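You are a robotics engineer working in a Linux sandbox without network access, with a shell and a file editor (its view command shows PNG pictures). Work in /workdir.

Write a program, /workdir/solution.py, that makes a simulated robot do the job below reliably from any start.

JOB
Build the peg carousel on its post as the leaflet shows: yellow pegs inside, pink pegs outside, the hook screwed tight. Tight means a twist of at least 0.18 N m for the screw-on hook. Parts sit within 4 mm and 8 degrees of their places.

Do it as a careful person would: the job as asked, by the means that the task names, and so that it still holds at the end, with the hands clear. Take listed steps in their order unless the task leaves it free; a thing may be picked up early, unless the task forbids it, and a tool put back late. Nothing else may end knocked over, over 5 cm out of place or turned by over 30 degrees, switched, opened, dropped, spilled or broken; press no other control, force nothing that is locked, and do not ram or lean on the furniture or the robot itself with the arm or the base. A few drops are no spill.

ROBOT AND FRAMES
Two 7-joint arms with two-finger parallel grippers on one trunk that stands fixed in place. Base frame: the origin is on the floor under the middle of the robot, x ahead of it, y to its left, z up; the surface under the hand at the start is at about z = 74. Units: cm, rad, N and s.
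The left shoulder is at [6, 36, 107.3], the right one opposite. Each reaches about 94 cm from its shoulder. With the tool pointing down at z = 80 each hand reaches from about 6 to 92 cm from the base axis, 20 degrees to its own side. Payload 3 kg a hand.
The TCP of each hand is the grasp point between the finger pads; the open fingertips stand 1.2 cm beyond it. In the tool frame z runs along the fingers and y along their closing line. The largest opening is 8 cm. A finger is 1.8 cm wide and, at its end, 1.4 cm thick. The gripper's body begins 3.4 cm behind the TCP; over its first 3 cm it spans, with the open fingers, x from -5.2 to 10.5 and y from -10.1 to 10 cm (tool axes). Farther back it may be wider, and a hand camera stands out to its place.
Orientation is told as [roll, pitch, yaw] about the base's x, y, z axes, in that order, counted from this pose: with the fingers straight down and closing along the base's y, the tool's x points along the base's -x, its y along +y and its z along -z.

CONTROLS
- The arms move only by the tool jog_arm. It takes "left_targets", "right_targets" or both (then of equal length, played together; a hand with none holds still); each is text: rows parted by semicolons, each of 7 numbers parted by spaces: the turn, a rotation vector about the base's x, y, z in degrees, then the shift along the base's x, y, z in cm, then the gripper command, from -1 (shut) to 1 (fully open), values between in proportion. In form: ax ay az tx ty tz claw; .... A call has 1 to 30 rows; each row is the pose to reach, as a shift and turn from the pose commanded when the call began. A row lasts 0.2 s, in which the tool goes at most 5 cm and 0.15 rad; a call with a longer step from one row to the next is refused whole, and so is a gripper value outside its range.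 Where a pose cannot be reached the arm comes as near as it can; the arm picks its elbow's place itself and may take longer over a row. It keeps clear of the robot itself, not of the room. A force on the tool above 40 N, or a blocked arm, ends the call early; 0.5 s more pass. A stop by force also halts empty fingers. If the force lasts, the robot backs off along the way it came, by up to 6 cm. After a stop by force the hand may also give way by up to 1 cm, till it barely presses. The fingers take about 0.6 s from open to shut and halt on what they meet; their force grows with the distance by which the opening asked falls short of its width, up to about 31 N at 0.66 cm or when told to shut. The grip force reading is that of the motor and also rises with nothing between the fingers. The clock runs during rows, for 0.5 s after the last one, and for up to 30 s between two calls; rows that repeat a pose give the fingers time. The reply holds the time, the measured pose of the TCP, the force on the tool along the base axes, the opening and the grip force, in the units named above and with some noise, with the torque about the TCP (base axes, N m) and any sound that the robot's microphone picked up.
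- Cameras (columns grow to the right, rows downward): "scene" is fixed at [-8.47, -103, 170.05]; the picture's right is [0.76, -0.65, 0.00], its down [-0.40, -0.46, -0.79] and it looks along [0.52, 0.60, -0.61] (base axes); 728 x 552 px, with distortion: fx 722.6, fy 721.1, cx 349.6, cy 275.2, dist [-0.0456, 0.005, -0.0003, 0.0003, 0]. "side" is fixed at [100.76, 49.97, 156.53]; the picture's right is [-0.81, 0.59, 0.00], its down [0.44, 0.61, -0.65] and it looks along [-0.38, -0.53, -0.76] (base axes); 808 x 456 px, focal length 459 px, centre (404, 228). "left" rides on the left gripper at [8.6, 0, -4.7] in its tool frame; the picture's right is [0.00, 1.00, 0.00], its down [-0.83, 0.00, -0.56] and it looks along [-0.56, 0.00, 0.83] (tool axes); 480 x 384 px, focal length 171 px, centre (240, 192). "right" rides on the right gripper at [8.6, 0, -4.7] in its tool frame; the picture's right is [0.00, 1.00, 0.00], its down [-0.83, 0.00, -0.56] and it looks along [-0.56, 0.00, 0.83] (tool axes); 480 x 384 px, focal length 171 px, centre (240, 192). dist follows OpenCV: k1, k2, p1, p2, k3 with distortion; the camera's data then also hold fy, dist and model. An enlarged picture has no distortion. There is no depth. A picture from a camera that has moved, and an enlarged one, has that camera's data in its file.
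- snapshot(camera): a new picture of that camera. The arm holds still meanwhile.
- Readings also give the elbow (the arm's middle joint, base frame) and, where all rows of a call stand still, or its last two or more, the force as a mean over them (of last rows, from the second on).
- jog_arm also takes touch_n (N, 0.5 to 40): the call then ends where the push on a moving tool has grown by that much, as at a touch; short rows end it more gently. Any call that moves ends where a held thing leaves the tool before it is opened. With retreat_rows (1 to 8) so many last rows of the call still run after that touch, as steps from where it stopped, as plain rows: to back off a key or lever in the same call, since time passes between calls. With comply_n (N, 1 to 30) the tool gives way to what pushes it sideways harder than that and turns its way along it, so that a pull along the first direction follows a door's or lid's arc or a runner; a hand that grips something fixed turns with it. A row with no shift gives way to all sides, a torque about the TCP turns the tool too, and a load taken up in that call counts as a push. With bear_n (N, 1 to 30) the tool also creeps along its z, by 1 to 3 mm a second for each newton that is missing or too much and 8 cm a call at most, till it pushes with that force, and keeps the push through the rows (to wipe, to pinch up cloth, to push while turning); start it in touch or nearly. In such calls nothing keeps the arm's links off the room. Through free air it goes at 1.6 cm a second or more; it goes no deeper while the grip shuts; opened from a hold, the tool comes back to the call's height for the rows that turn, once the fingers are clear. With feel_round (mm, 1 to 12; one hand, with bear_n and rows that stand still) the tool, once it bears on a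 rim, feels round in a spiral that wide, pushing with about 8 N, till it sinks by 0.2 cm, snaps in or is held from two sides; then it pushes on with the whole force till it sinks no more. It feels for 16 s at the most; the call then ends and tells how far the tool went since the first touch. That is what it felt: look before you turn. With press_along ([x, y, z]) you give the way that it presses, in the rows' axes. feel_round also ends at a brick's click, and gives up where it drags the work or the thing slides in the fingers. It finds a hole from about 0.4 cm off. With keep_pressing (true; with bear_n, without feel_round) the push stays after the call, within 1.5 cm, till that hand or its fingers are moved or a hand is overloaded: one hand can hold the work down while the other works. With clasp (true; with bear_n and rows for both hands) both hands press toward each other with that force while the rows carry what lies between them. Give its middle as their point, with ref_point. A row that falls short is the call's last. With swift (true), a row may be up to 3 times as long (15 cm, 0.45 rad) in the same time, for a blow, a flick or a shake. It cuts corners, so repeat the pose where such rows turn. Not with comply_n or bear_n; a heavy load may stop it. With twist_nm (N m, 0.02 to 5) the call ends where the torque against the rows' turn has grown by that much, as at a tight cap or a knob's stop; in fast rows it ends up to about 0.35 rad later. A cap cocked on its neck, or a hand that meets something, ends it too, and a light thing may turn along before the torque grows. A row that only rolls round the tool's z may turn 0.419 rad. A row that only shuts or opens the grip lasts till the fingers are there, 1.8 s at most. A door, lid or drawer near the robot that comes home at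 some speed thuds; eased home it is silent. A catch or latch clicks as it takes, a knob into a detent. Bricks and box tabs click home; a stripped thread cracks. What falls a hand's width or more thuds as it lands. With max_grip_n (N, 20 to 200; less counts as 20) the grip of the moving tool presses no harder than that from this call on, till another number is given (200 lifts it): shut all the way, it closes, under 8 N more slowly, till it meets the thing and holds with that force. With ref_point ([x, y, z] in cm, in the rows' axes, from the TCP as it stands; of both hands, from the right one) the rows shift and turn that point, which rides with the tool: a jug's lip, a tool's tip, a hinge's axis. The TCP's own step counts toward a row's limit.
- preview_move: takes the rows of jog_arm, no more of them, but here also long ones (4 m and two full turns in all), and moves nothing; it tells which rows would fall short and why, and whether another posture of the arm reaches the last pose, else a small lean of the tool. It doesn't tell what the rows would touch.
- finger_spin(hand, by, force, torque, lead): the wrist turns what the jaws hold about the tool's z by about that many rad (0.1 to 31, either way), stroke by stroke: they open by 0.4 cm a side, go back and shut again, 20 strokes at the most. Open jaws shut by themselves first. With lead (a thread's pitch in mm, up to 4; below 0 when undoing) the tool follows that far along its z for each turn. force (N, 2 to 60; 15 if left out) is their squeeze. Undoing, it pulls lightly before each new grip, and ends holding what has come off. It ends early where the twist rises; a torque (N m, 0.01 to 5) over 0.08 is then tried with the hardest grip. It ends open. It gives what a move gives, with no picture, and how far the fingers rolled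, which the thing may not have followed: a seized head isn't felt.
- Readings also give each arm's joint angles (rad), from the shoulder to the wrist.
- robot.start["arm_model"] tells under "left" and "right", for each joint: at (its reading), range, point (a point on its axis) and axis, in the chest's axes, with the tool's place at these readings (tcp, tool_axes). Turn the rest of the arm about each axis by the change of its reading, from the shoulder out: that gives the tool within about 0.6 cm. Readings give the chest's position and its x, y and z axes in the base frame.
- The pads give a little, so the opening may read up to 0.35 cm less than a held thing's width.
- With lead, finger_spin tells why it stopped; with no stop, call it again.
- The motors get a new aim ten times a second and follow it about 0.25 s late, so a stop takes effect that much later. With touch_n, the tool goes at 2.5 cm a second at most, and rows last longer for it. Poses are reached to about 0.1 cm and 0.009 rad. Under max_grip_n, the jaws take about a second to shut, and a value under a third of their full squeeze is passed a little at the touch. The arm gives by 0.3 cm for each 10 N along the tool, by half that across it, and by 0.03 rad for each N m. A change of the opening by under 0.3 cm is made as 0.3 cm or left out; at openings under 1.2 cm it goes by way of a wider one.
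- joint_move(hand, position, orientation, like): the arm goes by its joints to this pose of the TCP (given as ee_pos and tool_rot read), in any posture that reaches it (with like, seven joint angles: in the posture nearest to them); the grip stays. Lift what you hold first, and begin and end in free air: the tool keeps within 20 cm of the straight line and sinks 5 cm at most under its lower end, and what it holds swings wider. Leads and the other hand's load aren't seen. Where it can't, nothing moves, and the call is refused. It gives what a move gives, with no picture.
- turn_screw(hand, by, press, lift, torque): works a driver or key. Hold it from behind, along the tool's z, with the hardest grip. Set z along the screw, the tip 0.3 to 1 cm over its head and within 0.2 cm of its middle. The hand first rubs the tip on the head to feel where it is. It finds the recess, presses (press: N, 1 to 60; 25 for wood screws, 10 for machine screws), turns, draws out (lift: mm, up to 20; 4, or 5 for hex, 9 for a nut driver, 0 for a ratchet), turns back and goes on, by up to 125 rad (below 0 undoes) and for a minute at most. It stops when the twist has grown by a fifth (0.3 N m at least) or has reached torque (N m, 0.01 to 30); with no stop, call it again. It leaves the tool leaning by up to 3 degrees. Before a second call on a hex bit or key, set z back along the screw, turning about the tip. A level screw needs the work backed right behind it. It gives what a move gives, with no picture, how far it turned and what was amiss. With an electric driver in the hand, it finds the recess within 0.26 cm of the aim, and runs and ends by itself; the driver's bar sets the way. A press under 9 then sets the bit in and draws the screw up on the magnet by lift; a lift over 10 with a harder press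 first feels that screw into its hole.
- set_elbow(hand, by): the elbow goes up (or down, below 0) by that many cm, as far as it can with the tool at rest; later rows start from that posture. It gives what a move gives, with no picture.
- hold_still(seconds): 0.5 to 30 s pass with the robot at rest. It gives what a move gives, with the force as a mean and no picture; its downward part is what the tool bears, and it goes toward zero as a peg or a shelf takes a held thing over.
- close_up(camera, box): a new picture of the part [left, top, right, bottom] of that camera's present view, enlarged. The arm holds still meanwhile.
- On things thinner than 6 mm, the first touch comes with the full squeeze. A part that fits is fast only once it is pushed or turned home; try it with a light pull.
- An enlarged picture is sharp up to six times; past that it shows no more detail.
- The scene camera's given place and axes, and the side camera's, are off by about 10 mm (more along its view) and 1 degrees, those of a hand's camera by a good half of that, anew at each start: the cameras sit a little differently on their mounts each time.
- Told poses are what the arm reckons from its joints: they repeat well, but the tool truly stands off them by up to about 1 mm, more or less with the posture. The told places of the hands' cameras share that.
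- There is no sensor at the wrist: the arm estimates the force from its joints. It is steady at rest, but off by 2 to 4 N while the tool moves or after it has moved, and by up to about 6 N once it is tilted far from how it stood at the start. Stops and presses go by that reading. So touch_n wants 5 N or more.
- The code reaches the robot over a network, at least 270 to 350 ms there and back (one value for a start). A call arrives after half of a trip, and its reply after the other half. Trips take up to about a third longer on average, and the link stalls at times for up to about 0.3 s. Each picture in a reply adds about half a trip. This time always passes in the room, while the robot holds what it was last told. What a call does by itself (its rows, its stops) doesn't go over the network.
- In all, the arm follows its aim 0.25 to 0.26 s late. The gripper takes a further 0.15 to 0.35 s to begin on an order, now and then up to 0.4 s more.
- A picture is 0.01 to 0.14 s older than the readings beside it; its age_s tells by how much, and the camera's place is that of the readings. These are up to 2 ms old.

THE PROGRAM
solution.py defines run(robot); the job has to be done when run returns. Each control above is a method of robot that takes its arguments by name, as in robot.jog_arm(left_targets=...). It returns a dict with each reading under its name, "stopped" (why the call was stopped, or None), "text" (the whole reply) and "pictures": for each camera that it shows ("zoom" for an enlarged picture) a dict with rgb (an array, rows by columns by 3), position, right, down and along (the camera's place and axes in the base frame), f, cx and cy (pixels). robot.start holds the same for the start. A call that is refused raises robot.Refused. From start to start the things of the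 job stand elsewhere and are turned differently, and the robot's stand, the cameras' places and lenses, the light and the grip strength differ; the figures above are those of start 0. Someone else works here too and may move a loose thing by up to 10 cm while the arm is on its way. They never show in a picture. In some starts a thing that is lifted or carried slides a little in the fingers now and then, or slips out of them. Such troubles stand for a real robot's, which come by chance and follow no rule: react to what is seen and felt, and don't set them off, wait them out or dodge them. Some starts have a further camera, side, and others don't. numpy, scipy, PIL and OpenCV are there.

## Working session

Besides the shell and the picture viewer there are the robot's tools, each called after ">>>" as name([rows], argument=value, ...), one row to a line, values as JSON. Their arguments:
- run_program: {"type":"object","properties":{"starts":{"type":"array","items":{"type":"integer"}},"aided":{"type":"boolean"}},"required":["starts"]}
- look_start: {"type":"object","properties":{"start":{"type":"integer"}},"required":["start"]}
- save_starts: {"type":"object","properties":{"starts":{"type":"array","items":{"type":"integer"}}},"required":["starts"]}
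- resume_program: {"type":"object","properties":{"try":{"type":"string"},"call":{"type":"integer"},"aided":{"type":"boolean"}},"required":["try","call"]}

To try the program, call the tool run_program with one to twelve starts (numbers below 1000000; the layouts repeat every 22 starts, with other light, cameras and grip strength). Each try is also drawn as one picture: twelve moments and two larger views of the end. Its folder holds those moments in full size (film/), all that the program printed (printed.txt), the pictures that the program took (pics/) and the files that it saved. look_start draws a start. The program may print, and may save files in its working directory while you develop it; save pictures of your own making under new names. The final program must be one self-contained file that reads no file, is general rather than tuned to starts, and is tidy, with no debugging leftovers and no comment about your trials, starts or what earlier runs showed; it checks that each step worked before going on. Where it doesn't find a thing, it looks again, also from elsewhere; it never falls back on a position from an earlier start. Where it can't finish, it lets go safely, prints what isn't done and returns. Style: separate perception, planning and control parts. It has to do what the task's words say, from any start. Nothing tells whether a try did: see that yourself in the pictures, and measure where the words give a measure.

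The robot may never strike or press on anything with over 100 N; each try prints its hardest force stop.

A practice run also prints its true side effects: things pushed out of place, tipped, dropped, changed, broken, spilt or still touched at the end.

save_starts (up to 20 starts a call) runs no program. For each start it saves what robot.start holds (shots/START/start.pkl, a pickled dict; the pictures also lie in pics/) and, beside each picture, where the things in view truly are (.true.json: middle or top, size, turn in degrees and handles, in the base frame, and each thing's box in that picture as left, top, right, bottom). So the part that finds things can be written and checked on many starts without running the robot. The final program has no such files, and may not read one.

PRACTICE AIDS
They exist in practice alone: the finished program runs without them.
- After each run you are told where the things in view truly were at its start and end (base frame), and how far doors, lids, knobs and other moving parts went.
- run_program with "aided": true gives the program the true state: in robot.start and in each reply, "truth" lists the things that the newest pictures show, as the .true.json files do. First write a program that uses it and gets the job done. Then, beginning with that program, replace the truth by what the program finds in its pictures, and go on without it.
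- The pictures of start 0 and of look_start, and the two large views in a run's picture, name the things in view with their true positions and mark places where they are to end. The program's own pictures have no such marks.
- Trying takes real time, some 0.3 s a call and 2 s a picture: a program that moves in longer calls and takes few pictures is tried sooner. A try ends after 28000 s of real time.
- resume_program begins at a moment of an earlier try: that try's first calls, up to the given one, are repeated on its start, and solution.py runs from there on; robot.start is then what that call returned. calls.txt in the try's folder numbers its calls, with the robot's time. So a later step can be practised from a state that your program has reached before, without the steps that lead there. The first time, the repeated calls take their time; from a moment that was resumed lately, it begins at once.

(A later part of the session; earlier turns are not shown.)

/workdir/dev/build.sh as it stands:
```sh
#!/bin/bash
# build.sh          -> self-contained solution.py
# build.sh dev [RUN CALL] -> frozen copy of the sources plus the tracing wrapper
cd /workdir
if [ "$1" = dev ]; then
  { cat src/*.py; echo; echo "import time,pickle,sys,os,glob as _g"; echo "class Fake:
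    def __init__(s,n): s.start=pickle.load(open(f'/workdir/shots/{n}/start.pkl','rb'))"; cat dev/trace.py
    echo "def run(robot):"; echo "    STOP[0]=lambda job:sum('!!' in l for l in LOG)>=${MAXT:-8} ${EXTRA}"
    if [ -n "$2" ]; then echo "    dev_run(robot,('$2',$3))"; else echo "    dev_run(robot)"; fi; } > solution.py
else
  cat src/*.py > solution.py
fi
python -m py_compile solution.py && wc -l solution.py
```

```bash
cd /workdir; cat src/d_find.py
```

```text
# ======================================================================================================================
# Perception, part 2: finding the things on the table and keeping track of them
# ======================================================================================================================

TABLE = 74.0


def resting(shape, down, play=0.0):
    """The pose on the table with that side of the shape down, after it has tipped by up to `play` along its z."""
    down = unit(down)
    downs = unit(down + np.tan(np.linspace(-play, play, 201))[:, None] * unit(Z - down * down[2]))
    heights = ((shape.corners - shape.middle) @ downs.T).max(0)
    axes = frame(-downs[heights.argmin()], Z if abs(down[2]) < 0.9 else X).T
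    return pose(Z * (TABLE + heights.min()) - axes @ shape.middle, axes)


@dataclass(eq=False)
class Kind:
    """How to find things of one kind: how many there are, what shows their colour, and how they may rest."""
    name: str
    shape: Shape
    colour: str
    count: int
    anchor: tuple
    step: float
    headings: np.ndarray
    room: np.ndarray
    usual: list
    rare: list = ()
    play: float = 0.12
    rolls: tuple = ()
    coloured: np.ndarray = None
    inset: float = -2.0
    doubt: float = 0.0

    def __post_init__(self):
        self.coloured = self.shape.core if self.coloured is None else self.coloured

    def surround(self, rest):
        """Points on the table round a thing that rests so, in its own frame."""
        corners = apply(rest, self.shape.corners)
        foot, ways = corners[corners[:, 2] < TABLE + 8, :2], polygon(24)
        ring = foot[(foot @ ways.T).argmax(0)] + 1.2 * ways
        lengths = np.r_[0, np.linalg.norm(np.roll(ring, -1, axis=0) - ring, axis=1).cumsum()]
        even = [np.interp(all_round(32) / (2 * np.pi) * lengths[-1], lengths, np.r_[line, line[0]]) for line in ring.T]
        ring = np.column_stack([*even, np.full(32, TABLE)])
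        return apply(inverse(rest), ring[ring[:, 0] < 0] if self.name == "leaflet" else ring)


@lru_cache(None)
def kinds():
    def rolled(shape, angles, lean=0.0):
        return [resting(shape, heading(angle) + lean * Z, 0.45) for angle in angles]

    upright, lying = [pose(Z * TABLE)], rolled(PEG, [np.pi / 2])
    propped = [twisted(lying[0], np.r_[Z * lift, Y * tilt], Z * (TABLE + 0.8)) for lift, tilt in ((0.7, 0.25), (0.7, -0.25), (1.2, 0))]
    peg = dict(anchor=(0, 0, -2.2), step=0.4, headings=all_round(24), room=LYING, usual=lying,
               rare=[*propped, resting(PEG, Z)], rolls=(0.8, 1.57, 2.35))
    return {kind.name: kind for kind in [
        Kind("leaflet", LEAFLET, "white", 1, (1.5, 0, 3), 1.2, np.linspace(-0.25, 0.25, 11), STANDING, upright, play=0.05, inset=6),
        Kind("rack", RACK, "wood", 1, (0, 2.5, 5.5), 1.0, all_round(24, 0.5), STANDING, upright, inset=6, doubt=0.1),
        Kind("post", POST, "wood", 1, (3, 3, 0.5), 0.6, all_round(24), STANDING, upright, rolls=(np.pi / 2,),
             coloured=Shape([PLATE], [rim(polygon(8) * 2.4, 0, 0, 0)]).core, inset=8, doubt=0.1),
        Kind("hub", HUB, "white", 1, (0, 0, 2.7), 0.5, all_round(24), LYING, upright,
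             [*rolled(HUB, [0, np.pi / 6], 1.0), *rolled(HUB, [0], -1.0), resting(HUB, 0.55 * heading(np.pi / 6) + Z)], 0.55),
        Kind("arm", ARM, "blue", 6, (8, 0, 0.6), 0.5, all_round(48), LYING, upright,
             [resting(ARM, Y), resting(ARM, -Y), resting(ARM, Z + 0.14 * X)]),
        Kind("hook", HOOK, "white", 1, (0, 0, 1.4), 0.45, all_round(24), LYING, rolled(HOOK, all_round(8)), upright),
        Kind("yellow peg", PEG, "yellow", 6, **peg),
        Kind("pink peg", PEG, "pink", 6, **peg)]}


def table_grey(view):
    """The camera's colour for the table, which fills most of the picture right below it."""
    places = np.array(list(itertools.product(np.arange(0, 22.0, 0.5), np.arange(-18, 18.0, 0.5), [0])))
    colours = sample(view.blurred(1.4), view.project(places + (*view.eye[:2], TABLE))[0])
    shares = colours / (colours.sum(1, keepdims=True) + 1)
    plain = colours[np.abs(shares - 1 / 3).max(1) < 0.075]
    return np.median(plain[plain.sum(1) <= np.percentile(plain.sum(1), 75)], axis=0)


def sighting(thing, view, others):
    """The share of the thing that the view takes in, and the share of that which shows the thing's colour."""
    points = apply(thing.at, kinds()[thing.kind].coloured)
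    seen = view.frames(points)
    seen[seen] = ~view.blocked(points[seen], [other for other in others if other is not thing])
    return seen.mean(), sample(view.colour(thing.colour), view.project(points[seen])[0]).mean() if seen.any() else 0.0


def best_views(thing, views, others, count):
    """The views that show the thing best."""
    def worth(view):
        seen, shown = sighting(thing, view, others)
        return (seen > 0.3 and shown > 0.45) * seen ** 2 * shown * np.sqrt(view.f) / np.linalg.norm(thing.middle - view.eye)

    return [view for score, view in sorted(((worth(view), view) for view in views), key=lambda pair: -pair[0])[:count] if score]


class Search:
    """The search of some pictures for things that the known ones don't explain."""

    def __init__(self, views, known):
        self.views, self.known = views, list(known)
        self.weights = [view.sharpness(TABLE) * ~(view.cover(view.blockers, 3) | view.cover(known, 2)) for view in views]

    def add(self, thing):
        self.known.append(thing)
        self.weights = [weight * ~view.cover([thing], 2) for view, weight in zip(self.views, self.weights)]

    def evidence(self, *colours):
        """For each view, its weighted say on these colours as the real part and the weight as the imaginary part."""
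        def shown(view, names):
            return sum((view.colour(name) for name in names), np.float32(0)).clip(0, 1)

        covers = ("white", *VIVID) if colours == ("wood",) else ()
        return [np.pad(weight * (1 - shown(view, covers)) * (shown(view, colours) + np.complex64(1j)), 1)
                for view, weight in zip(self.views, self.weights)]

    def fused(self, evidence, poses, points):
        """What the views together say of each point for each pose; a half where none of them sees it."""
        total = sum(view.look_up(image, poses, points) for view, image in zip(self.views, evidence))
        return (total.real + 0.02) / (total.imag + 0.04)

    def candidates(self, kind, rests, places):
        """Poses at which the thing's colour fills its outline, each with the share of table that lies round it."""
        inside, outside = self.evidence(kind.colour), self.evidence("grey", *VIVID)
        found = [(np.empty((0, 4, 4)), np.empty(0))]
        for rest in rests:
            seeds = places[self.fused(inside, pose(Z * apply(rest, kind.anchor)[2])[None], places)[0] > 0.55]
            ring = kind.surround(rest)
            for angle in kind.headings:
                poses = np.tile(turn(Z * angle) @ rest, (len(seeds), 1, 1))
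                poses[:, :2, 3] = seeds[:, :2] - poses[:, :2, :3] @ kind.anchor
                poses = poses[self.fused(inside, poses, kind.coloured[:10]).mean(1) > 0.45]
                found.append((poses, self.fused(outside, poses, ring).mean(1)))
        return (np.concatenate(column) for column in zip(*found))

    def find(self, kind, rests, places, most, view_count):
        """Further things of that kind, best first."""
        poses, around = self.candidates(kind, rests, places)
        found, failures = [], 0
        while len(found) < most and len(poses) and failures < 3:
            filled = self.fused(self.evidence(kind.colour), poses, kind.coloured).mean(1)
            scores = filled - 0.4 * (1 - around)
            likely = (filled > 0.6 - kind.doubt) & (scores > 0.45 - kind.doubt)
            poses, around, scores = poses[likely], around[likely], scores[likely]
            best = distinct(poses, scores, kind.shape, 0.4 * kind.shape.radius, 3 + len(rests))
            tries = [self.judged(kind, poses[k], scores[k], view_count) for k in best]
            worth, thing = max(tries, key=lambda trial: trial[0], default=(0, None))
            if worth > 0.6 - kind.doubt:
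                self.add(thing)
                found.append(thing)
            elif best:
                middles = poses[:, :3, :3] @ kind.shape.middle + poses[:, :3, 3]
                untried = np.linalg.norm(middles[:, None] - middles[best], axis=2).min(1) > 0.5 * kind.shape.radius
                poses, around, failures = poses[untried], around[untried], failures + 1
        return found

    def judged(self, kind, at, score, view_count):
        thing = Thing(kind.name, kind.shape, at, kind.colour)
        thing.views = best_views(thing, self.views, self.known, view_count)
        if not thing.views:
            return 0.0, thing
        others = near(thing, self.known, 12)
        agreement = locate(thing, thing.views, 1.3 * kind.step, kind.play, kind.room, others, rolls=kind.rolls)
        if kind.shape.rolls and len(thing.views) > 1:
            propped = thing.moved(thing.at)
            fit([propped], thing.views, [LEANING], (0.7, 0.4, 0.2, 0.1), others)
            agreement, thing.at = max((agreement, thing.at), (edge_agreement(propped, thing.views, others) - 0.03, propped.at),
                                      key=lambda option: option[0])
        apart = min([other.distance(apply(thing.at, kind.shape.core)).min() for other in others], default=0)
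        return 0.75 * agreement + 0.25 * score + 0.3 * min(apart + 0.2, 0), thing


def near(thing, things, within):
    """The other things that may come within that distance of a thing."""
    return [other for other in things if other is not thing
            and np.linalg.norm(other.middle - thing.middle) < within + other.shape.radius + thing.shape.radius]


class Table:
    """The table's outline, from where the pictures show its grey."""

    def __init__(self, views):
        search = Search(views, [])
        xs, ys = np.arange(15.0, 125), np.arange(-100.0, 100)
        cells = np.array(list(itertools.product(xs, ys, [TABLE])))
        grey = search.fused(search.evidence("grey", *VIVID), pose()[None], cells).reshape(len(xs), len(ys)) > 0.7
        grey = cv2.morphologyEx(grey.astype(np.uint8), cv2.MORPH_OPEN, np.ones((5, 5), np.uint8))
        _, labels, stats, _ = cv2.connectedComponentsWithStats(grey)
        cells = cells[((stats[labels, cv2.CC_STAT_AREA] > 400) & (grey > 0)).ravel(), :2]
        self.low, self.high = np.percentile(cells, (0.3, 99.7), axis=0)

    def margin(self, points):
        """How far inside the outline the points lie."""
        return np.minimum(points[..., :2] - self.low, self.high - points[..., :2]).min(-1)

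    def places(self, step, margin):
        xs, ys = (np.arange(low + margin, high - margin, step) for low, high in zip(self.low, self.high))
        return np.stack(np.meshgrid(xs, ys, [0.0]), -1).reshape(-1, 3)


class Scene:
    """What is known of the table and the things."""
    FIXTURES = ("leaflet", "rack", "post")

    def __init__(self):
        self.things, self.table = [], None

    def of(self, kind, state=None):
        return [thing for thing in self.things if thing.kind == kind and state in (None, thing.state)]

    def the(self, kind):
        return self.of(kind)[0]

    def present(self):
        return [thing for thing in self.things if thing.state != "held"]

    def loose_parts(self):
        return [thing for thing in self.things if thing.state == "loose" and thing.kind not in self.FIXTURES]

    def free_places(self, kind):
        """The places on the carousel so far that wait for a part of that kind, each as its carrier and a pose on that."""
        fitting, taken = FITTINGS[kind], [part.at[:3, 3] for part in self.of(kind, "mounted")]
        carriers = self.of(fitting.carrier, None if fitting.carrier in self.FIXTURES else "mounted")
        return [(carrier, place) for carrier in carriers for place in fitting.places
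                if all(np.linalg.norm((carrier.at @ place)[:3, 3] - other) > 2 for other in taken)]

    @staticmethod
    def stands_in(part, other):
        """Whether the part is upright in a hole of the other thing, or on a pin of it."""
        return part.at[2, 2] > 0.95 and part.middle[2] > TABLE + 3 and (other.kind in ("rack", "post") or other.state == "mounted")

    def lack(self, kind):
        return kind.count - len(self.of(kind.name))

    def missing(self, names=None):
        return [kind for kind in kinds().values() if self.lack(kind) > 0 and (names is None or kind.name in names)]

    def open_places(self, step, margin):
        """A grid over the table, but for what lies under or behind the leaflet."""
        places = self.table.places(step, margin)
        for leaflet in self.of("leaflet"):
            ahead, aside, _ = apply(inverse(leaflet.at), places).T
            places = places[(ahead < -1.2) | (np.abs(aside) > LEAFLET_WIDTH / 2 + 1.2 + 0.4 * ahead)]
        return places

    def discover(self, views, names=None, view_count=3):
        """Looks for the things that are not accounted for: first as they mostly rest, then as they seldom do."""
        if not self.missing(names):
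            return
        search = Search(views, self.present())
        for seldom in (False, True):
            for kind in self.missing(names):
                places = self.open_places(kind.step, kind.inset)
                self.things += search.find(kind, kind.rare if seldom else kind.usual, places, self.lack(kind), view_count)
                if kind.shape is PEG and not seldom:
                    self.find_pegs_in_holes(search, kind)

    def find_pegs_in_holes(self, search, kind):
        """In the rack, or in the carousel's arms."""
        holes = [(rack, rack.at @ pose(hole + Z * PEG_IN_RACK), "loose") for rack in self.of("rack") for hole in RACK_HOLES]
        holes += [(arm, arm.at @ place, "mounted" if name == kind.name else "loose")
                  for name in ("yellow peg", "pink peg") for arm, place in self.free_places(name)]
        head = PEG.core[PEG.core[:, 2] > -PEG_HEAD]
        standing = [thing for thing in search.known if thing.shape is not RACK and thing.shape is not ARM]
        over = Search(search.views, [thing for thing in standing if thing.middle[2] > TABLE + 3]) if self.lack(kind) else None
        for carrier, at, state in holes:
            free = all(thing.distance(apply(at, head)).min() > 0 for thing in search.known if thing is not carrier)
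            if free and self.lack(kind) and over.fused(over.evidence(kind.colour), at[None], head).mean() > 0.7:
                peg = Thing(kind.name, PEG, at, kind.colour, state=state)
                peg.views = best_views(peg, search.views, [], 3) or search.views[-1:]
                fit([peg], None, [leeway((0.1, 0.1, 0.3), (0.02, 0.02, 0.1))], (0.4, 0.2, 0.1), search.known)
                if edge_agreement(peg, peg.views, search.known, 0.12) > 0.55:
                    search.add(peg)
                    self.things.append(peg)

    def discover_aloft(self, views):
        """Looks for missing parts in their places on the carousel, and on top of its arms and of the rack."""
        for kind in self.missing([name for name in FITTINGS if kinds()[name].shape is not PEG]):
            for carrier, place in self.free_places(kind.name):
                tries = [Thing(kind.name, kind.shape, carrier.at @ place @ turn(Z * spin), kind.colour, state="mounted")
                         for spin in (all_round(12) if kind.shape.rolls else [0])]
                homed = (part for part in tries if self.lack(kind)
                         and self.sits_home(part, part.at, best_views(part, views, self.present(), 2)))
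                self.things += itertools.islice(homed, 1)
        for shelves, height in ((self.of("rack"), RACK_TOP), (self.of("arm", "mounted"), ARM_THICKNESS)):
            for kind in self.missing(FITTINGS) if shelves else ():
                top = np.mean([shelf.at[2, 3] for shelf in shelves]) + height
                places = self.table.places(kind.step, 0)
                places = places[np.min([shelf.distance(places + Z * top) for shelf in shelves], axis=0) < 2.5]
                search = Search(views, [thing for thing in self.present() if thing not in shelves and thing.shape is not POST])
                rests = [shifted(rest, Z * (top - TABLE)) for rest in kind.usual]
                self.things += search.find(kind, rests, places, self.lack(kind), 3)

    def adjust(self, views, cameras, reaches):
        """Fits how the cameras sit on their mounts, along with the things that the views share."""
        things = [thing for thing in self.things if thing.kind != "leaflet"]
        for thing in things:
            thing.views = best_views(thing, views, self.things, len(views)) or thing.views
        rooms = [LEANING if thing.shape.rolls and len(thing.views) > 2 else kinds()[thing.kind].room for thing in things]
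        fit(things, None, rooms, reaches, self.of("leaflet"), cameras)

    def sightings(self, views, shift):
        """Where each view by itself shows the rack, the post and the arms."""
        found = []
        for view, thing in itertools.product(views, self.of("rack") + self.of("post") + self.of("arm")):
            others = near(thing, self.things, 10)
            if sighting(thing, view, others)[0] > 0.7 and view.f / np.linalg.norm(thing.middle - view.eye) > 3:
                trial = thing.moved(thing.at)
                if locate(trial, [view], shift, 0.03, leeway((1, 1, 0.6), (0.01, 0.01, 0.1)), others) > 0.7:
                    found.append((thing, view, trial.at))
        return found

    def calibrate(self, views, cameras):
        """Learns the cameras' true places from the fixtures and the arms, and then from all that is found with them."""
        reconcile(self.sightings(views, 2.4), cameras)
        self.discover(views, ["arm"], 1)
        reconcile(self.sightings(views, 1.2), cameras)
        self.adjust(views, cameras, (0.25, 0.15))
        self.things = self.of("rack") + self.of("post")
        self.discover(views)
        post = self.the("post")
        locate(post, post.views[:3], 0.15, 0.02, STANDING, near(post, self.things, 10), rolls=kinds()["post"].rolls)
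        self.adjust(views, cameras, (0.15, 0.12))

    def whereabouts(self, middle, spread):
        """Places on the table where parts may lie, weighted by their nearness to a point."""
        rack, places = self.the("rack"), self.open_places(2.5, 0) + Z * (TABLE + 0.8)
        places = places[(rack.distance(places + Z * 4.8) > 1.5) & (places[:, 0] < self.the("leaflet").at[0, 3] + 4)]
        ways = polygon(40)
        along_rack = ways / np.abs(ways / np.add(RACK_HALF, 1)).max(1, keepdims=True)
        places = np.vstack([places, apply(rack.at, np.column_stack([along_rack, np.full(len(ways), 0.8)]))])
        return places, 1 / (1 + (np.linalg.norm((places - middle)[:, :2], axis=1) / spread) ** 4)

    def suspicion(self, views, places):
        """From 0 to 1, whether a missing part may lie at each place, for all that the views show."""
        search = Search(views, self.present())
        colours = search.evidence(*{kind.colour for kind in self.missing()})
        shown = search.fused(colours, pose()[None], places)[0] if views else 0.5
        return shown * (np.min([thing.distance(places) for thing in self.present()], axis=0) > 0.3)

    def refit(self, thing, views, shift, angle, room, also=(), without=None):
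        """Looks for the thing close to where it should be, and moves it there if it is seen."""
        others = [other for other in (*near(thing, self.present(), 20), *also) if other is not without]
        over_table = lowest(thing.at[None], thing.shape.corners)[0] - TABLE
        trial = thing.moved(shifted(thing.at, -Z * over_table * (over_table < 0.4)))
        agreement = locate(trial, views, shift, angle, room, others, rolls=kinds()[thing.kind].rolls * thing.shape.rolls)
        coloured = thing.colour not in VIVID or max(sighting(trial, view, others)[1] for view in views) > 0.6
        if agreement > 0.68 and coloured:
            thing.at, thing.views = trial.at, views
        return agreement > 0.68 and coloured

    def sits_home(self, part, goal, views):
        """Whether the views show the part in its place. It is looked for there, and where it was thought to be."""
        home = spun(goal, part.at) if part.shape.rolls else goal
        for trial in (part.moved(part.at), part.moved(home)) if views else ():
            if self.refit(trial, views, 0.4, 0.1, SETTLING, without=part):
                part.at, part.views = trial.at, views
                far, angle = gap(spun(part.at, home) if part.shape.rolls else part.at, home)
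                if far < 0.55 and angle < 0.14:
                    return True
        return False

    def twist_on_post(self):
        """By what angle the arms' ends stand anticlockwise of their places, on average."""
        hub = self.the("post").at @ FITTINGS["hub"].places[0]
        ends = np.array([apply(inverse(hub) @ arm.at, X * ARM_HOLES["pink"]) for arm in self.of("arm", "mounted")])
        return np.angle(((ends[:, 0] + 1j * ends[:, 1]) ** 6).sum()) / 6

    def see_in_hand(self, part, tool, views):
        """The same for a held part, which can only have slid and swung between the pads."""
        trial, room = part.moved(part.at), leeway((0.6, 0.08, 0.6), (0.04, 0.25, 0.03), tool[:3, :3])
        agreement = locate(trial, views, 1.8, 0.4, room, pivot=tool @ turn(X * np.pi / 2), rolls=kinds()[part.kind].rolls)
        if agreement > 0.6:
            part.at = trial.at
        return agreement > 0.6

    def review(self, view, also=()):
        """Takes in a new picture: follows what has shifted, forgets what is gone and finds it anew."""
        for thing in [*self.loose_parts(), *self.of("rack")]:
            others = [*near(thing, self.present(), 20), *also]
            seen, shown = sighting(thing, view, others)
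            sharp = view.f / np.linalg.norm(thing.middle - view.eye) > 3.5
            if seen < 0.6 or not sharp or (shown > 0.5 and edge_agreement(thing, [view], others, 0.15) > 0.62):
                continue
            if not self.refit(thing, [view], 1.8, 0.35, kinds()[thing.kind].room, also) and (shown < 0.45 or seen > 0.9):
                self.things.remove(thing)
        self.discover([view])
```

```bash
cd /workdir; cp -r src backup/src_e; (timeout 500 python dev/plansim.py 0 4 > /tmp/p1.txt 2>&1 &) ; timeout 500 python dev/plansim.py 3 9; sleep 5; cat /tmp/p1.txt
```

```text
3 undone [] picks 33 downs 12 overs 14 pushes 1 unreach 0 real 212 []
9 undone [] picks 31 downs 10 overs 13 pushes 1 unreach 0 real 260 []
0 undone [] picks 33 downs 13 overs 13 pushes 0 unreach 0 real 189 []
```

```bash
cd /workdir; cat /tmp/p1.txt; pkill -f plansim; dev/build.sh dev
```

```text
0 undone [] picks 33 downs 13 overs 13 pushes 0 unreach 0 real 189 []
4 undone [] picks 32 downs 10 overs 14 pushes 8 unreach 0 real 294 []
3005 solution.py
```

>>> run_program(starts=[22,24,25,42,32,26,31])

```text
start 22: the program ran to its end; ended at 2500 s after 1219 calls; force stops 0; side effects: none; picture: runs/031_start22/film.png
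truly, at the start (base frame, cm): carousel hub middle [46.0, 14.9, 77.7], turned -71.0 degrees; carousel arm middle [58.8, -22.2, 75.4], turned 120.0 degrees; carousel arm middle [50.6, -37.9, 75.4], turned -92.0 degrees; carousel arm middle [75.6, -19.2, 75.4], turned -79.0 degrees; carousel arm middle [85.7, -52.7, 75.4], turned -55.0 degrees; carousel arm middle [71.7, -38.9, 75.4], turned 104.0 degrees; carousel arm middle [46.5, -11.7, 75.4], turned -175.0 degrees; swivel peg middle [50.8, 3.7, 74.8], turned -8.0 degrees; swivel peg middle [56.1, 5.1, 74.8], turned -170.0 degrees; swivel peg middle [63.2, -2.2, 74.8], turned 109.0 degrees; swivel peg middle [57.2, -6.6, 74.8], turned -180.0 degrees; swivel peg middle [79.9, -4.8, 74.8], turned 101.0 degrees; swivel peg middle [82.0, -15.6, 74.8], turned 140.0 degrees; swivel peg middle [74.5, -4.4, 74.9], turned 5.0 degrees; swivel peg middle [79.8, 25.9, 74.8], turned 148.0 degrees; swivel peg middle [69.8, -16.2, 74.9], turned -33.0 degrees
truly, at the end (base frame, cm): carousel hub middle [63.0, -15.0, 86.2], turned -91.0 degrees; carousel arm middle [55.0, -19.6, 86.9], turned -150.0 degrees; carousel arm middle [62.8, -24.2, 86.9], turned -91.0 degrees; carousel arm middle [55.0, -10.4, 86.9], turned 151.0 degrees; carousel arm middle [71.0, -10.4, 86.9], turned 30.0 degrees; carousel arm middle [63.0, -5.8, 86.9], turned 91.0 degrees; carousel arm middle [70.9, -19.7, 86.9], turned -30.0 degrees; swivel peg middle [70.4, -19.5, 84.6], turned 125.0 degrees; swivel peg middle [55.4, -19.3, 84.6], turned -101.0 degrees; swivel peg middle [62.9, -23.7, 84.5], turned 180.0 degrees; swivel peg middle [70.5, -10.6, 84.5], turned 151.0 degrees; swivel peg middle [55.5, -10.7, 84.6], turned -87.0 degrees; swivel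 peg middle [63.1, -6.3, 84.6], turned 113.0 degrees; swivel peg middle [63.0, -0.8, 84.6], turned -151.0 degrees; swivel peg middle [50.7, -7.9, 84.6], turned -42.0 degrees; swivel peg middle [50.6, -22.0, 84.6], turned -123.0 degrees
Trying again: the yellow peg isn't in the right hand.
Trying again: the arm isn't in the right hand.
Trying again: the yellow peg isn't in the right hand.
Trying again: the pink peg isn't in the left hand.
undone [] real 2546 s

start 24: the program ran to its end; ended at 1244 s after 634 calls; force stops 0; side effects: none; picture: runs/031_start24/film.png
truly, at the start (base frame, cm): carousel hub middle [74.0, -2.2, 77.7], turned -57.0 degrees; carousel arm middle [53.3, -19.5, 75.4], turned -147.0 degrees; carousel arm middle [42.5, -19.3, 75.4], turned -85.0 degrees; carousel arm middle [56.0, -37.7, 75.4], turned 92.0 degrees; carousel arm middle [62.5, -37.1, 75.4], turned 96.0 degrees; carousel arm middle [69.1, -29.6, 75.4], turned 97.0 degrees; carousel arm middle [44.4, -3.8, 75.4], turned -138.0 degrees; swivel peg middle [74.7, 23.4, 74.8], turned 8.0 degrees; swivel peg middle [63.5, -8.4, 75.5], turned -113.0 degrees; swivel peg middle [50.4, 26.5, 74.8], turned -170.0 degrees; swivel peg middle [80.9, 27.8, 74.8], turned -67.0 degrees; swivel peg middle [77.2, 12.2, 74.8], turned -161.0 degrees; swivel peg middle [56.7, 15.3, 75.2], turned 2.0 degrees; swivel peg middle [49.7, 4.0, 74.8], turned -129.0 degrees; swivel peg middle [48.4, 35.1, 74.8], turned -38.0 degrees; swivel peg middle [40.6, 11.2, 74.8], turned 8.0 degrees
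truly, at the end (base frame, cm): carousel hub middle [58.0, -5.0, 86.2], turned -31.0 degrees; carousel arm middle [65.8, -9.8, 86.9], turned -32.0 degrees; carousel arm middle [57.8, -14.2, 86.9], turned -91.0 degrees; carousel arm middle [50.0, -0.4, 86.9], turned 150.0 degrees; carousel arm middle [66.0, -0.5, 86.9], turned 29.0 degrees; carousel arm middle [58.0, 4.2, 86.9], turned 91.0 degrees; carousel arm middle [49.9, -9.5, 86.9], turned -151.0 degrees; swivel peg middle [74.7, 23.4, 74.8], turned 8.0 degrees; swivel peg middle [57.8, -13.7, 84.5], turned -49.0 degrees; swivel peg middle [50.4, 26.5, 74.8], turned -170.0 degrees; swivel peg middle [65.4, -9.5, 84.5], turned 113.0 degrees; swivel peg middle [70.5, 46.5, 74.8], turned 30.0 degrees; swivel peg middle [65.5, -0.7, 84.5], turned 162.0 degrees; swivel peg middle [48.1, 44.0, 74.8], turned -120.0 degrees; swivel peg middle [48.4, 35.1, 74.8], turned -38.0 degrees; swivel peg middle [40.6, 11.2, 74.8], turned 8.0 degrees
Trying again: the yellow peg isn't where it was.
Trying again: the hook isn't screwed down.
Trying again: the right hand has no free way.
Trying again: the right hand has no free way.
Trying again: the right hand has no free way.
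Trying again: the right hand has no free way.
Trying again: the right hand has no free way.
Trying again: the right hand has no free way.
undone ['3 x yellow peg to mount', '6 x pink peg to mount'] real 1387 s

start 25: the program ran to its end; ended at 2576 s after 1258 calls; force stops 0; side effects: none; picture: runs/031_start25/film.png
truly, at the start (base frame, cm): carousel hub middle [69.7, -21.7, 77.7], turned 125.0 degrees; carousel arm middle [43.9, -56.0, 75.4], turned 146.0 degrees; carousel arm middle [72.2, -57.1, 75.4], turned -179.0 degrees; carousel arm middle [57.0, -41.1, 75.4], turned -167.0 degrees; carousel arm middle [44.2, -28.1, 75.4], turned 6.0 degrees; carousel arm middle [71.6, -45.4, 75.4], turned 106.0 degrees; carousel arm middle [47.2, -12.2, 75.4], turned -97.0 degrees; swivel peg middle [54.2, -19.2, 75.4], turned -151.0 degrees; swivel peg middle [56.9, -6.3, 74.8], turned 11.0 degrees; swivel peg middle [75.3, 7.4, 74.8], turned -169.0 degrees; swivel peg middle [45.2, -1.1, 74.8], turned 94.0 degrees; swivel peg middle [71.8, -8.3, 74.9], turned -74.0 degrees; swivel peg middle [51.8, -13.7, 74.8], turned 65.0 degrees; swivel peg middle [78.2, -10.5, 74.8], turned -98.0 degrees; swivel peg middle [52.2, 18.6, 74.8], turned -97.0 degrees; swivel peg middle [37.7, -13.5, 74.8], turned 148.0 degrees
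truly, at the end (base frame, cm): carousel hub middle [58.0, -25.0, 86.2], turned 149.0 degrees; carousel arm middle [65.9, -29.7, 86.9], turned -30.0 degrees; carousel arm middle [50.1, -20.3, 86.9], turned 150.0 degrees; carousel arm middle [50.0, -29.5, 86.9], turned -150.0 degrees; carousel arm middle [66.1, -20.6, 86.9], turned 29.0 degrees; carousel arm middle [57.7, -34.2, 86.9], turned -92.0 degrees; carousel arm middle [58.2, -15.8, 86.9], turned 89.0 degrees; swivel peg middle [50.6, -20.5, 84.5], turned -77.0 degrees; swivel peg middle [50.5, -29.3, 84.6], turned -4.0 degrees; swivel peg middle [65.7, -20.9, 84.6], turned 81.0 degrees; swivel peg middle [58.2, -16.3, 84.6], turned -179.0 degrees; swivel peg middle [65.4, -29.4, 84.6], turned -165.0 degrees; swivel peg middle [57.8, -33.6, 84.5], turned -46.0 degrees; swivel peg middle [70.5, -18.1, 84.6], turned -106.0 degrees; swivel peg middle [58.2, -10.8, 84.6], turned -140.0 degrees; swivel peg middle [45.7, -32.0, 84.6], turned 63.0 degrees
Trying again: the arm isn't in the right hand.
Trying again: the pink peg isn't where it was.
Trying again: the pink peg isn't in the right hand.
Trying again: the yellow peg isn't in the left hand.
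Trying again: the pink peg isn't in the left hand.
Trying again: the yellow peg isn't seen in its place.
 2810, in next_move
    worker.search()
    ~~~~~~~~~~~~~^^
  File "solution.py", line 2947, in g
    try: return f(self,*a,**k)
                ~^^^^^^^^^^^^^
  File "solution.py", line 2434, in search
    scene.discover_aloft(views[-2:])
    ~~~~~~~~~~~~~~~~~~~~^^^^^^^^^^^^
  File "solution.py", line 1064, in discover_aloft
    self.things += search.find(kind, rests, places, self.lack(kind), 3)
                   ~~~~~~~~~~~^^^^^^^^^^^^^^^^^^^^^^^^^^^^^^^^^^^^^^^^^
  File "solution.py", line 910, in find
    poses, around = self.candidates(kind, rests, places)
                    ~~~~~~~~~~~~~~~^^^^^^^^^^^^^^^^^^^^^
  File "solution.py", line 900, in candidates
    ring = kind.surround(rest)
  File "solution.py", line 813, in surround
    ring = foot[(foot @ ways.T).argmax(0)] + 1.2 * ways
                ~~~~~~~~~~~~~~~~~~~~~~^^^
ValueError: attempt to get argmax of an empty sequence

undone ['1 x yellow peg to mount', 'the last check'] real 2618 s

start 42: the program ran to its end; ended at 1683 s after 852 calls; force stops 0; side effects: pc peg0 is still touched; picture: runs/031_start42/film.png
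truly, at the start (base frame, cm): carousel hub middle [28.1, 21.5, 77.7], turned 90.0 degrees; carousel arm middle [29.3, -14.0, 75.4], turned 101.0 degrees; carousel arm middle [50.4, -4.2, 75.4], turned -79.0 degrees; carousel arm middle [53.5, -19.5, 75.4], turned 67.0 degrees; carousel arm middle [42.4, -32.8, 75.4], turned -128.0 degrees; carousel arm middle [62.2, 10.3, 75.4], turned 91.0 degrees; carousel arm middle [36.8, -5.6, 75.4], turned -86.0 degrees; swivel peg middle [39.6, 50.2, 74.8], turned -86.0 degrees; swivel peg middle [48.0, 28.0, 74.8], turned 170.0 degrees; swivel peg middle [43.7, 29.3, 74.8], turned -70.0 degrees; swivel peg middle [31.9, 41.9, 74.8], turned 141.0 degrees; swivel peg middle [42.0, 21.2, 74.8], turned 44.0 degrees; swivel peg middle [64.2, 28.2, 74.8], turned -152.0 degrees; swivel peg middle [56.3, 28.9, 74.8], turned -135.0 degrees; swivel peg middle [57.4, 24.1, 74.8], turned -80.0 degrees; swivel peg middle [57.7, 50.5, 74.9], turned -85.0 degrees
truly, at the end (base frame, cm): carousel hub middle [43.0, 10.0, 86.2], turned 90.0 degrees; carousel arm middle [51.0, 14.7, 86.9], turned 31.0 degrees; carousel arm middle [43.0, 19.2, 86.9], turned 91.0 degrees; carousel arm middle [51.1, 5.5, 86.9], turned -28.0 degrees; carousel arm middle [35.1, 5.3, 86.9], turned -149.0 degrees; carousel arm middle [35.0, 14.6, 86.9], turned 151.0 degrees; carousel arm middle [42.8, 0.8, 86.9], turned -92.0 degrees; swivel peg middle [36.3, 6.3, 94.3], turned 170.0 degrees; swivel peg middle [50.6, 5.7, 84.5], turned 107.0 degrees; swivel peg middle [50.5, 14.4, 84.5], turned 120.0 degrees; swivel peg middle [31.9, 41.9, 74.8], turned 141.0 degrees; swivel peg middle [42.9, 1.3, 84.5], turned -45.0 degrees; swivel peg middle [35.5, 5.4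, 84.5], turned -17.0 degrees; swivel peg middle [42.9, -22.5, 74.8], turned 88.0 degrees; swivel peg middle [67.4, 37.8, 74.8], turned 153.0 degrees; swivel peg middle [57.7, 50.5, 74.9], turned -85.0 degrees
Trying again: the hook isn't screwed down.
Trying again: the hook isn't screwed down.
Trying again: the hook isn't screwed down.
Trying again: the left hand has no free way.
Trying again: the right hand didn't get to its goal (out of reach).
Trying again: the right hand has no free way.
Trying again: the yellow peg isn't where it was.
Trying again: the right hand didn't get to its goal (out of reach).
undone ['2 x yellow peg to mount', '6 x pink peg to mount'] real 1791 s

start 32: the program ran to its end; ended at 707 s after 354 calls; force stops 0; side effects: none; picture: runs/031_start32/film.png
truly, at the start (base frame, cm): carousel hub middle [55.3, -8.9, 77.7], turned -6.0 degrees; carousel arm middle [27.1, -35.9, 75.4], turned 49.0 degrees; carousel arm middle [33.3, -60.5, 75.4], turned 152.0 degrees; carousel arm middle [48.5, -43.8, 75.4], turned -99.0 degrees; carousel arm middle [54.4, -22.8, 75.4], turned -116.0 degrees; carousel arm middle [36.3, -33.1, 75.4], turned -96.0 degrees; carousel arm middle [26.4, -20.4, 75.4], turned -88.0 degrees; swivel peg middle [23.5, -1.7, 74.8], turned -53.0 degrees; swivel peg middle [64.7, 19.5, 74.8], turned 4.0 degrees; swivel peg middle [27.0, -8.9, 74.8], turned -130.0 degrees; swivel peg middle [44.2, 24.6, 74.8], turned -81.0 degrees; swivel peg middle [31.4, 14.6, 74.8], turned 90.0 degrees; swivel peg middle [35.5, -1.7, 74.8], turned -159.0 degrees; swivel peg middle [59.6, 4.9, 74.8], turned 174.0 degrees; swivel peg middle [32.1, -9.9, 74.8], turned -40.0 degrees; swivel peg middle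 [39.1, -9.9, 74.8], turned 65.0 degrees
truly, at the end (base frame, cm): carousel hub middle [43.0, -20.0, 86.2], turned -29.0 degrees; carousel arm middle [34.9, -24.7, 87.8], turned -149.0 degrees; carousel arm middle [51.1, -24.5, 86.8], turned -29.0 degrees; carousel arm middle [51.0, -15.3, 86.8], turned 31.0 degrees; carousel arm middle [42.9, -10.7, 86.8], turned 91.0 degrees; carousel arm middle [35.0, -15.4, 86.8], turned 151.0 degrees; carousel arm middle [43.1, -29.2, 86.8], turned -89.0 degrees; swivel peg middle [23.5, -1.7, 74.8], turned -53.0 degrees; swivel peg middle [64.7, 19.5, 74.8], turned 4.0 degrees; swivel peg middle [27.0, -8.9, 74.8], turned -130.0 degrees; swivel peg middle [44.2, 24.6, 74.8], turned -81.0 degrees; swivel peg middle [31.4, 14.6, 74.8], turned 90.0 degrees; swivel peg middle [65.6, 28.7, 74.8], turned -90.0 degrees; swivel peg middle [59.6, 4.9, 74.8], turned 174.0 degrees; swivel peg middle [55.4, 31.5, 74.8], turned 30.0 degrees; swivel peg middle [50.4, 29.1, 74.8], turned 30.0 degrees
Trying again: the left hand didn't get to its goal (out of reach).
Trying again: the arm doesn't go on.
Trying again: the arm isn't seen in its place.
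Trying again: the left hand didn't get to its goal (out of reach).
 2810, in next_move
    worker.search()
    ~~~~~~~~~~~~~^^
  File "solution.py", line 2947, in g
    try: return f(self,*a,**k)
                ~^^^^^^^^^^^^^
  File "solution.py", line 2434, in search
    scene.discover_aloft(views[-2:])
    ~~~~~~~~~~~~~~~~~~~~^^^^^^^^^^^^
  File "solution.py", line 1064, in discover_aloft
    self.things += search.find(kind, rests, places, self.lack(kind), 3)
                   ~~~~~~~~~~~^^^^^^^^^^^^^^^^^^^^^^^^^^^^^^^^^^^^^^^^^
  File "solution.py", line 910, in find
    poses, around = self.candidates(kind, rests, places)
                    ~~~~~~~~~~~~~~~^^^^^^^^^^^^^^^^^^^^^
  File "solution.py", line 900, in candidates
    ring = kind.surround(rest)
  File "solution.py", line 813, in surround
    ring = foot[(foot @ ways.T).argmax(0)] + 1.2 * ways
                ~~~~~~~~~~~~~~~~~~~~~~^^^
ValueError: attempt to get argmax of an empty sequence

undone ['1 x arm to mount', '1 x hook to mount'] real 830 s

start 26: the program ran to its end; ended at 2815 s after 1275 calls; force stops 0; side effects: none; picture: runs/031_start26/film.png
truly, at the start (base frame, cm): carousel hub middle [79.5, 27.6, 77.7], turned 127.0 degrees; carousel arm middle [41.7, -34.4, 75.4], turned 97.0 degrees; carousel arm middle [51.3, -56.7, 75.4], turned -37.0 degrees; carousel arm middle [54.8, -33.1, 75.4], turned 14.0 degrees; carousel arm middle [54.6, -43.9, 75.4], turned 17.0 degrees; carousel arm middle [72.6, -47.7, 75.4], turned -39.0 degrees; carousel arm middle [58.0, -7.3, 75.4], turned 16.0 degrees; swivel peg middle [47.9, 16.0, 74.8], turned 20.0 degrees; swivel peg middle [41.1, 7.4, 74.8], turned 54.0 degrees; swivel peg middle [50.1, -15.6, 74.8], turned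 172.0 degrees; swivel peg middle [70.0, -9.0, 74.8], turned -161.0 degrees; swivel peg middle [55.2, 2.9, 74.8], turned 155.0 degrees; swivel peg middle [54.1, 14.9, 74.8], turned 133.0 degrees; swivel peg middle [74.7, -1.1, 74.8], turned -98.0 degrees; swivel peg middle [78.1, -22.7, 74.8], turned 127.0 degrees; swivel peg middle [42.4, -9.2, 74.8], turned 17.0 degrees
truly, at the end (base frame, cm): carousel hub middle [63.0, -20.0, 86.2], turned 92.0 degrees; carousel arm middle [62.7, -10.8, 86.9], turned 92.0 degrees; carousel arm middle [63.4, -29.2, 86.9], turned -88.0 degrees; carousel arm middle [54.8, -15.7, 86.9], turned 153.0 degrees; carousel arm middle [70.7, -14.9, 86.9], turned 34.0 degrees; carousel arm middle [71.3, -24.1, 86.9], turned -26.0 degrees; carousel arm middle [55.2, -25.0, 86.9], turned -148.0 degrees; swivel peg middle [62.7, -11.4, 84.5], turned 137.0 degrees; swivel peg middle [70.8, -23.9, 84.5], turned -120.0 degrees; swivel peg middle [55.6, -24.7, 84.6], turned -47.0 degrees; swivel peg middle [63.5, -28.7, 84.5], turned -43.0 degrees; swivel peg middle [55.3, -16.1, 84.6], turned -65.0 degrees; swivel peg middle [70.3, -15.2, 84.5], turned -179.0 degrees; swivel peg middle [75.7, -26.4, 84.6], turned -11.0 degrees; swivel peg middle [62.7, -5.9, 84.5], turned -165.0 degrees; swivel peg middle [50.8, -27.6, 84.6], turned -120.0 degrees
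Trying again: the hook can't be gripped as planned.
Trying again: no pink peg can be gripped.
Trying again: no pink peg can be gripped.
Trying again: no pink peg can be gripped.
Trying again: no pink peg can be gripped.
Trying again: no pink peg can be gripped.
Trying again: no pink peg can be gripped.
Trying again: no pink peg can be gripped.
Trying again: no pink peg can be gripped.
Trying again: no pink peg can be gripped.
Trying again: no pink peg can be gripped.
Trying again: no pink peg can be gripped.
Trying again: no pink peg can be gripped.
Trying again: no pink peg can be gripped.
Trying again: no pink peg can be gripped.
Trying again: no pink peg can be gripped.
undone ['1 x pink peg to mount', 'the last check'] real 3392 s

start 31: the program ran to its end; ended at 2295 s after 1118 calls; force stops 0; side effects: none; picture: runs/031_start31/film.png
truly, at the start (base frame, cm): carousel hub middle [60.1, -11.9, 77.7], turned 162.0 degrees; carousel arm middle [35.0, -22.7, 75.4], turned 68.0 degrees; carousel arm middle [72.8, -15.5, 75.4], turned 62.0 degrees; carousel arm middle [44.9, -32.8, 75.4], turned -84.0 degrees; carousel arm middle [67.4, -32.3, 75.4], turned -166.0 degrees; carousel arm middle [50.2, -55.5, 75.4], turned 123.0 degrees; carousel arm middle [37.9, -7.4, 75.4], turned -97.0 degrees; swivel peg middle [56.3, 29.4, 74.8], turned 79.0 degrees; swivel peg middle [40.3, 22.8, 74.8], turned -76.0 degrees; swivel peg middle [69.6, 2.3, 74.8], turned 31.0 degrees; swivel peg middle [38.4, 18.4, 74.8], turned -65.0 degrees; swivel peg middle [52.6, 34.5, 74.8], turned 78.0 degrees; swivel peg middle [35.5, 11.0, 74.8], turned 98.0 degrees; swivel peg middle [48.2, 8.5, 74.8], turned 61.0 degrees; swivel peg middle [71.9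, 8.0, 74.8], turned 73.0 degrees; swivel peg middle [69.3, 18.9, 74.8], turned 179.0 degrees
truly, at the end (base frame, cm): carousel hub middle [53.0, -10.0, 86.2], turned -150.0 degrees; carousel arm middle [61.1, -14.5, 86.9], turned -28.0 degrees; carousel arm middle [44.9, -5.5, 86.9], turned 151.0 degrees; carousel arm middle [53.1, -19.3, 86.9], turned -89.0 degrees; carousel arm middle [45.1, -14.8, 86.9], turned -148.0 degrees; carousel arm middle [61.0, -5.5, 86.9], turned 30.0 degrees; carousel arm middle [52.8, -0.8, 86.9], turned 92.0 degrees; swivel peg middle [52.9, -1.4, 84.5], turned -168.0 degrees; swivel peg middle [60.6, -14.2, 84.5], turned 4.0 degrees; swivel peg middle [45.4, -14.6, 84.5], turned -19.0 degrees; swivel peg middle [45.4, -5.7, 84.5], turned -173.0 degrees; swivel peg middle [53.1, -18.7, 84.5], turned -47.0 degrees; swivel peg middle [60.5, -5.7, 84.5], turned 165.0 degrees; swivel peg middle [53.2, -24.2, 84.5], turned -43.0 degrees; swivel peg middle [65.4, -3.1, 84.5], turned 57.0 degrees; swivel peg middle [40.9, -17.4, 84.5], turned 135.0 degrees
Trying again: the yellow peg isn't in the left hand.
undone [] real 2383 s
```

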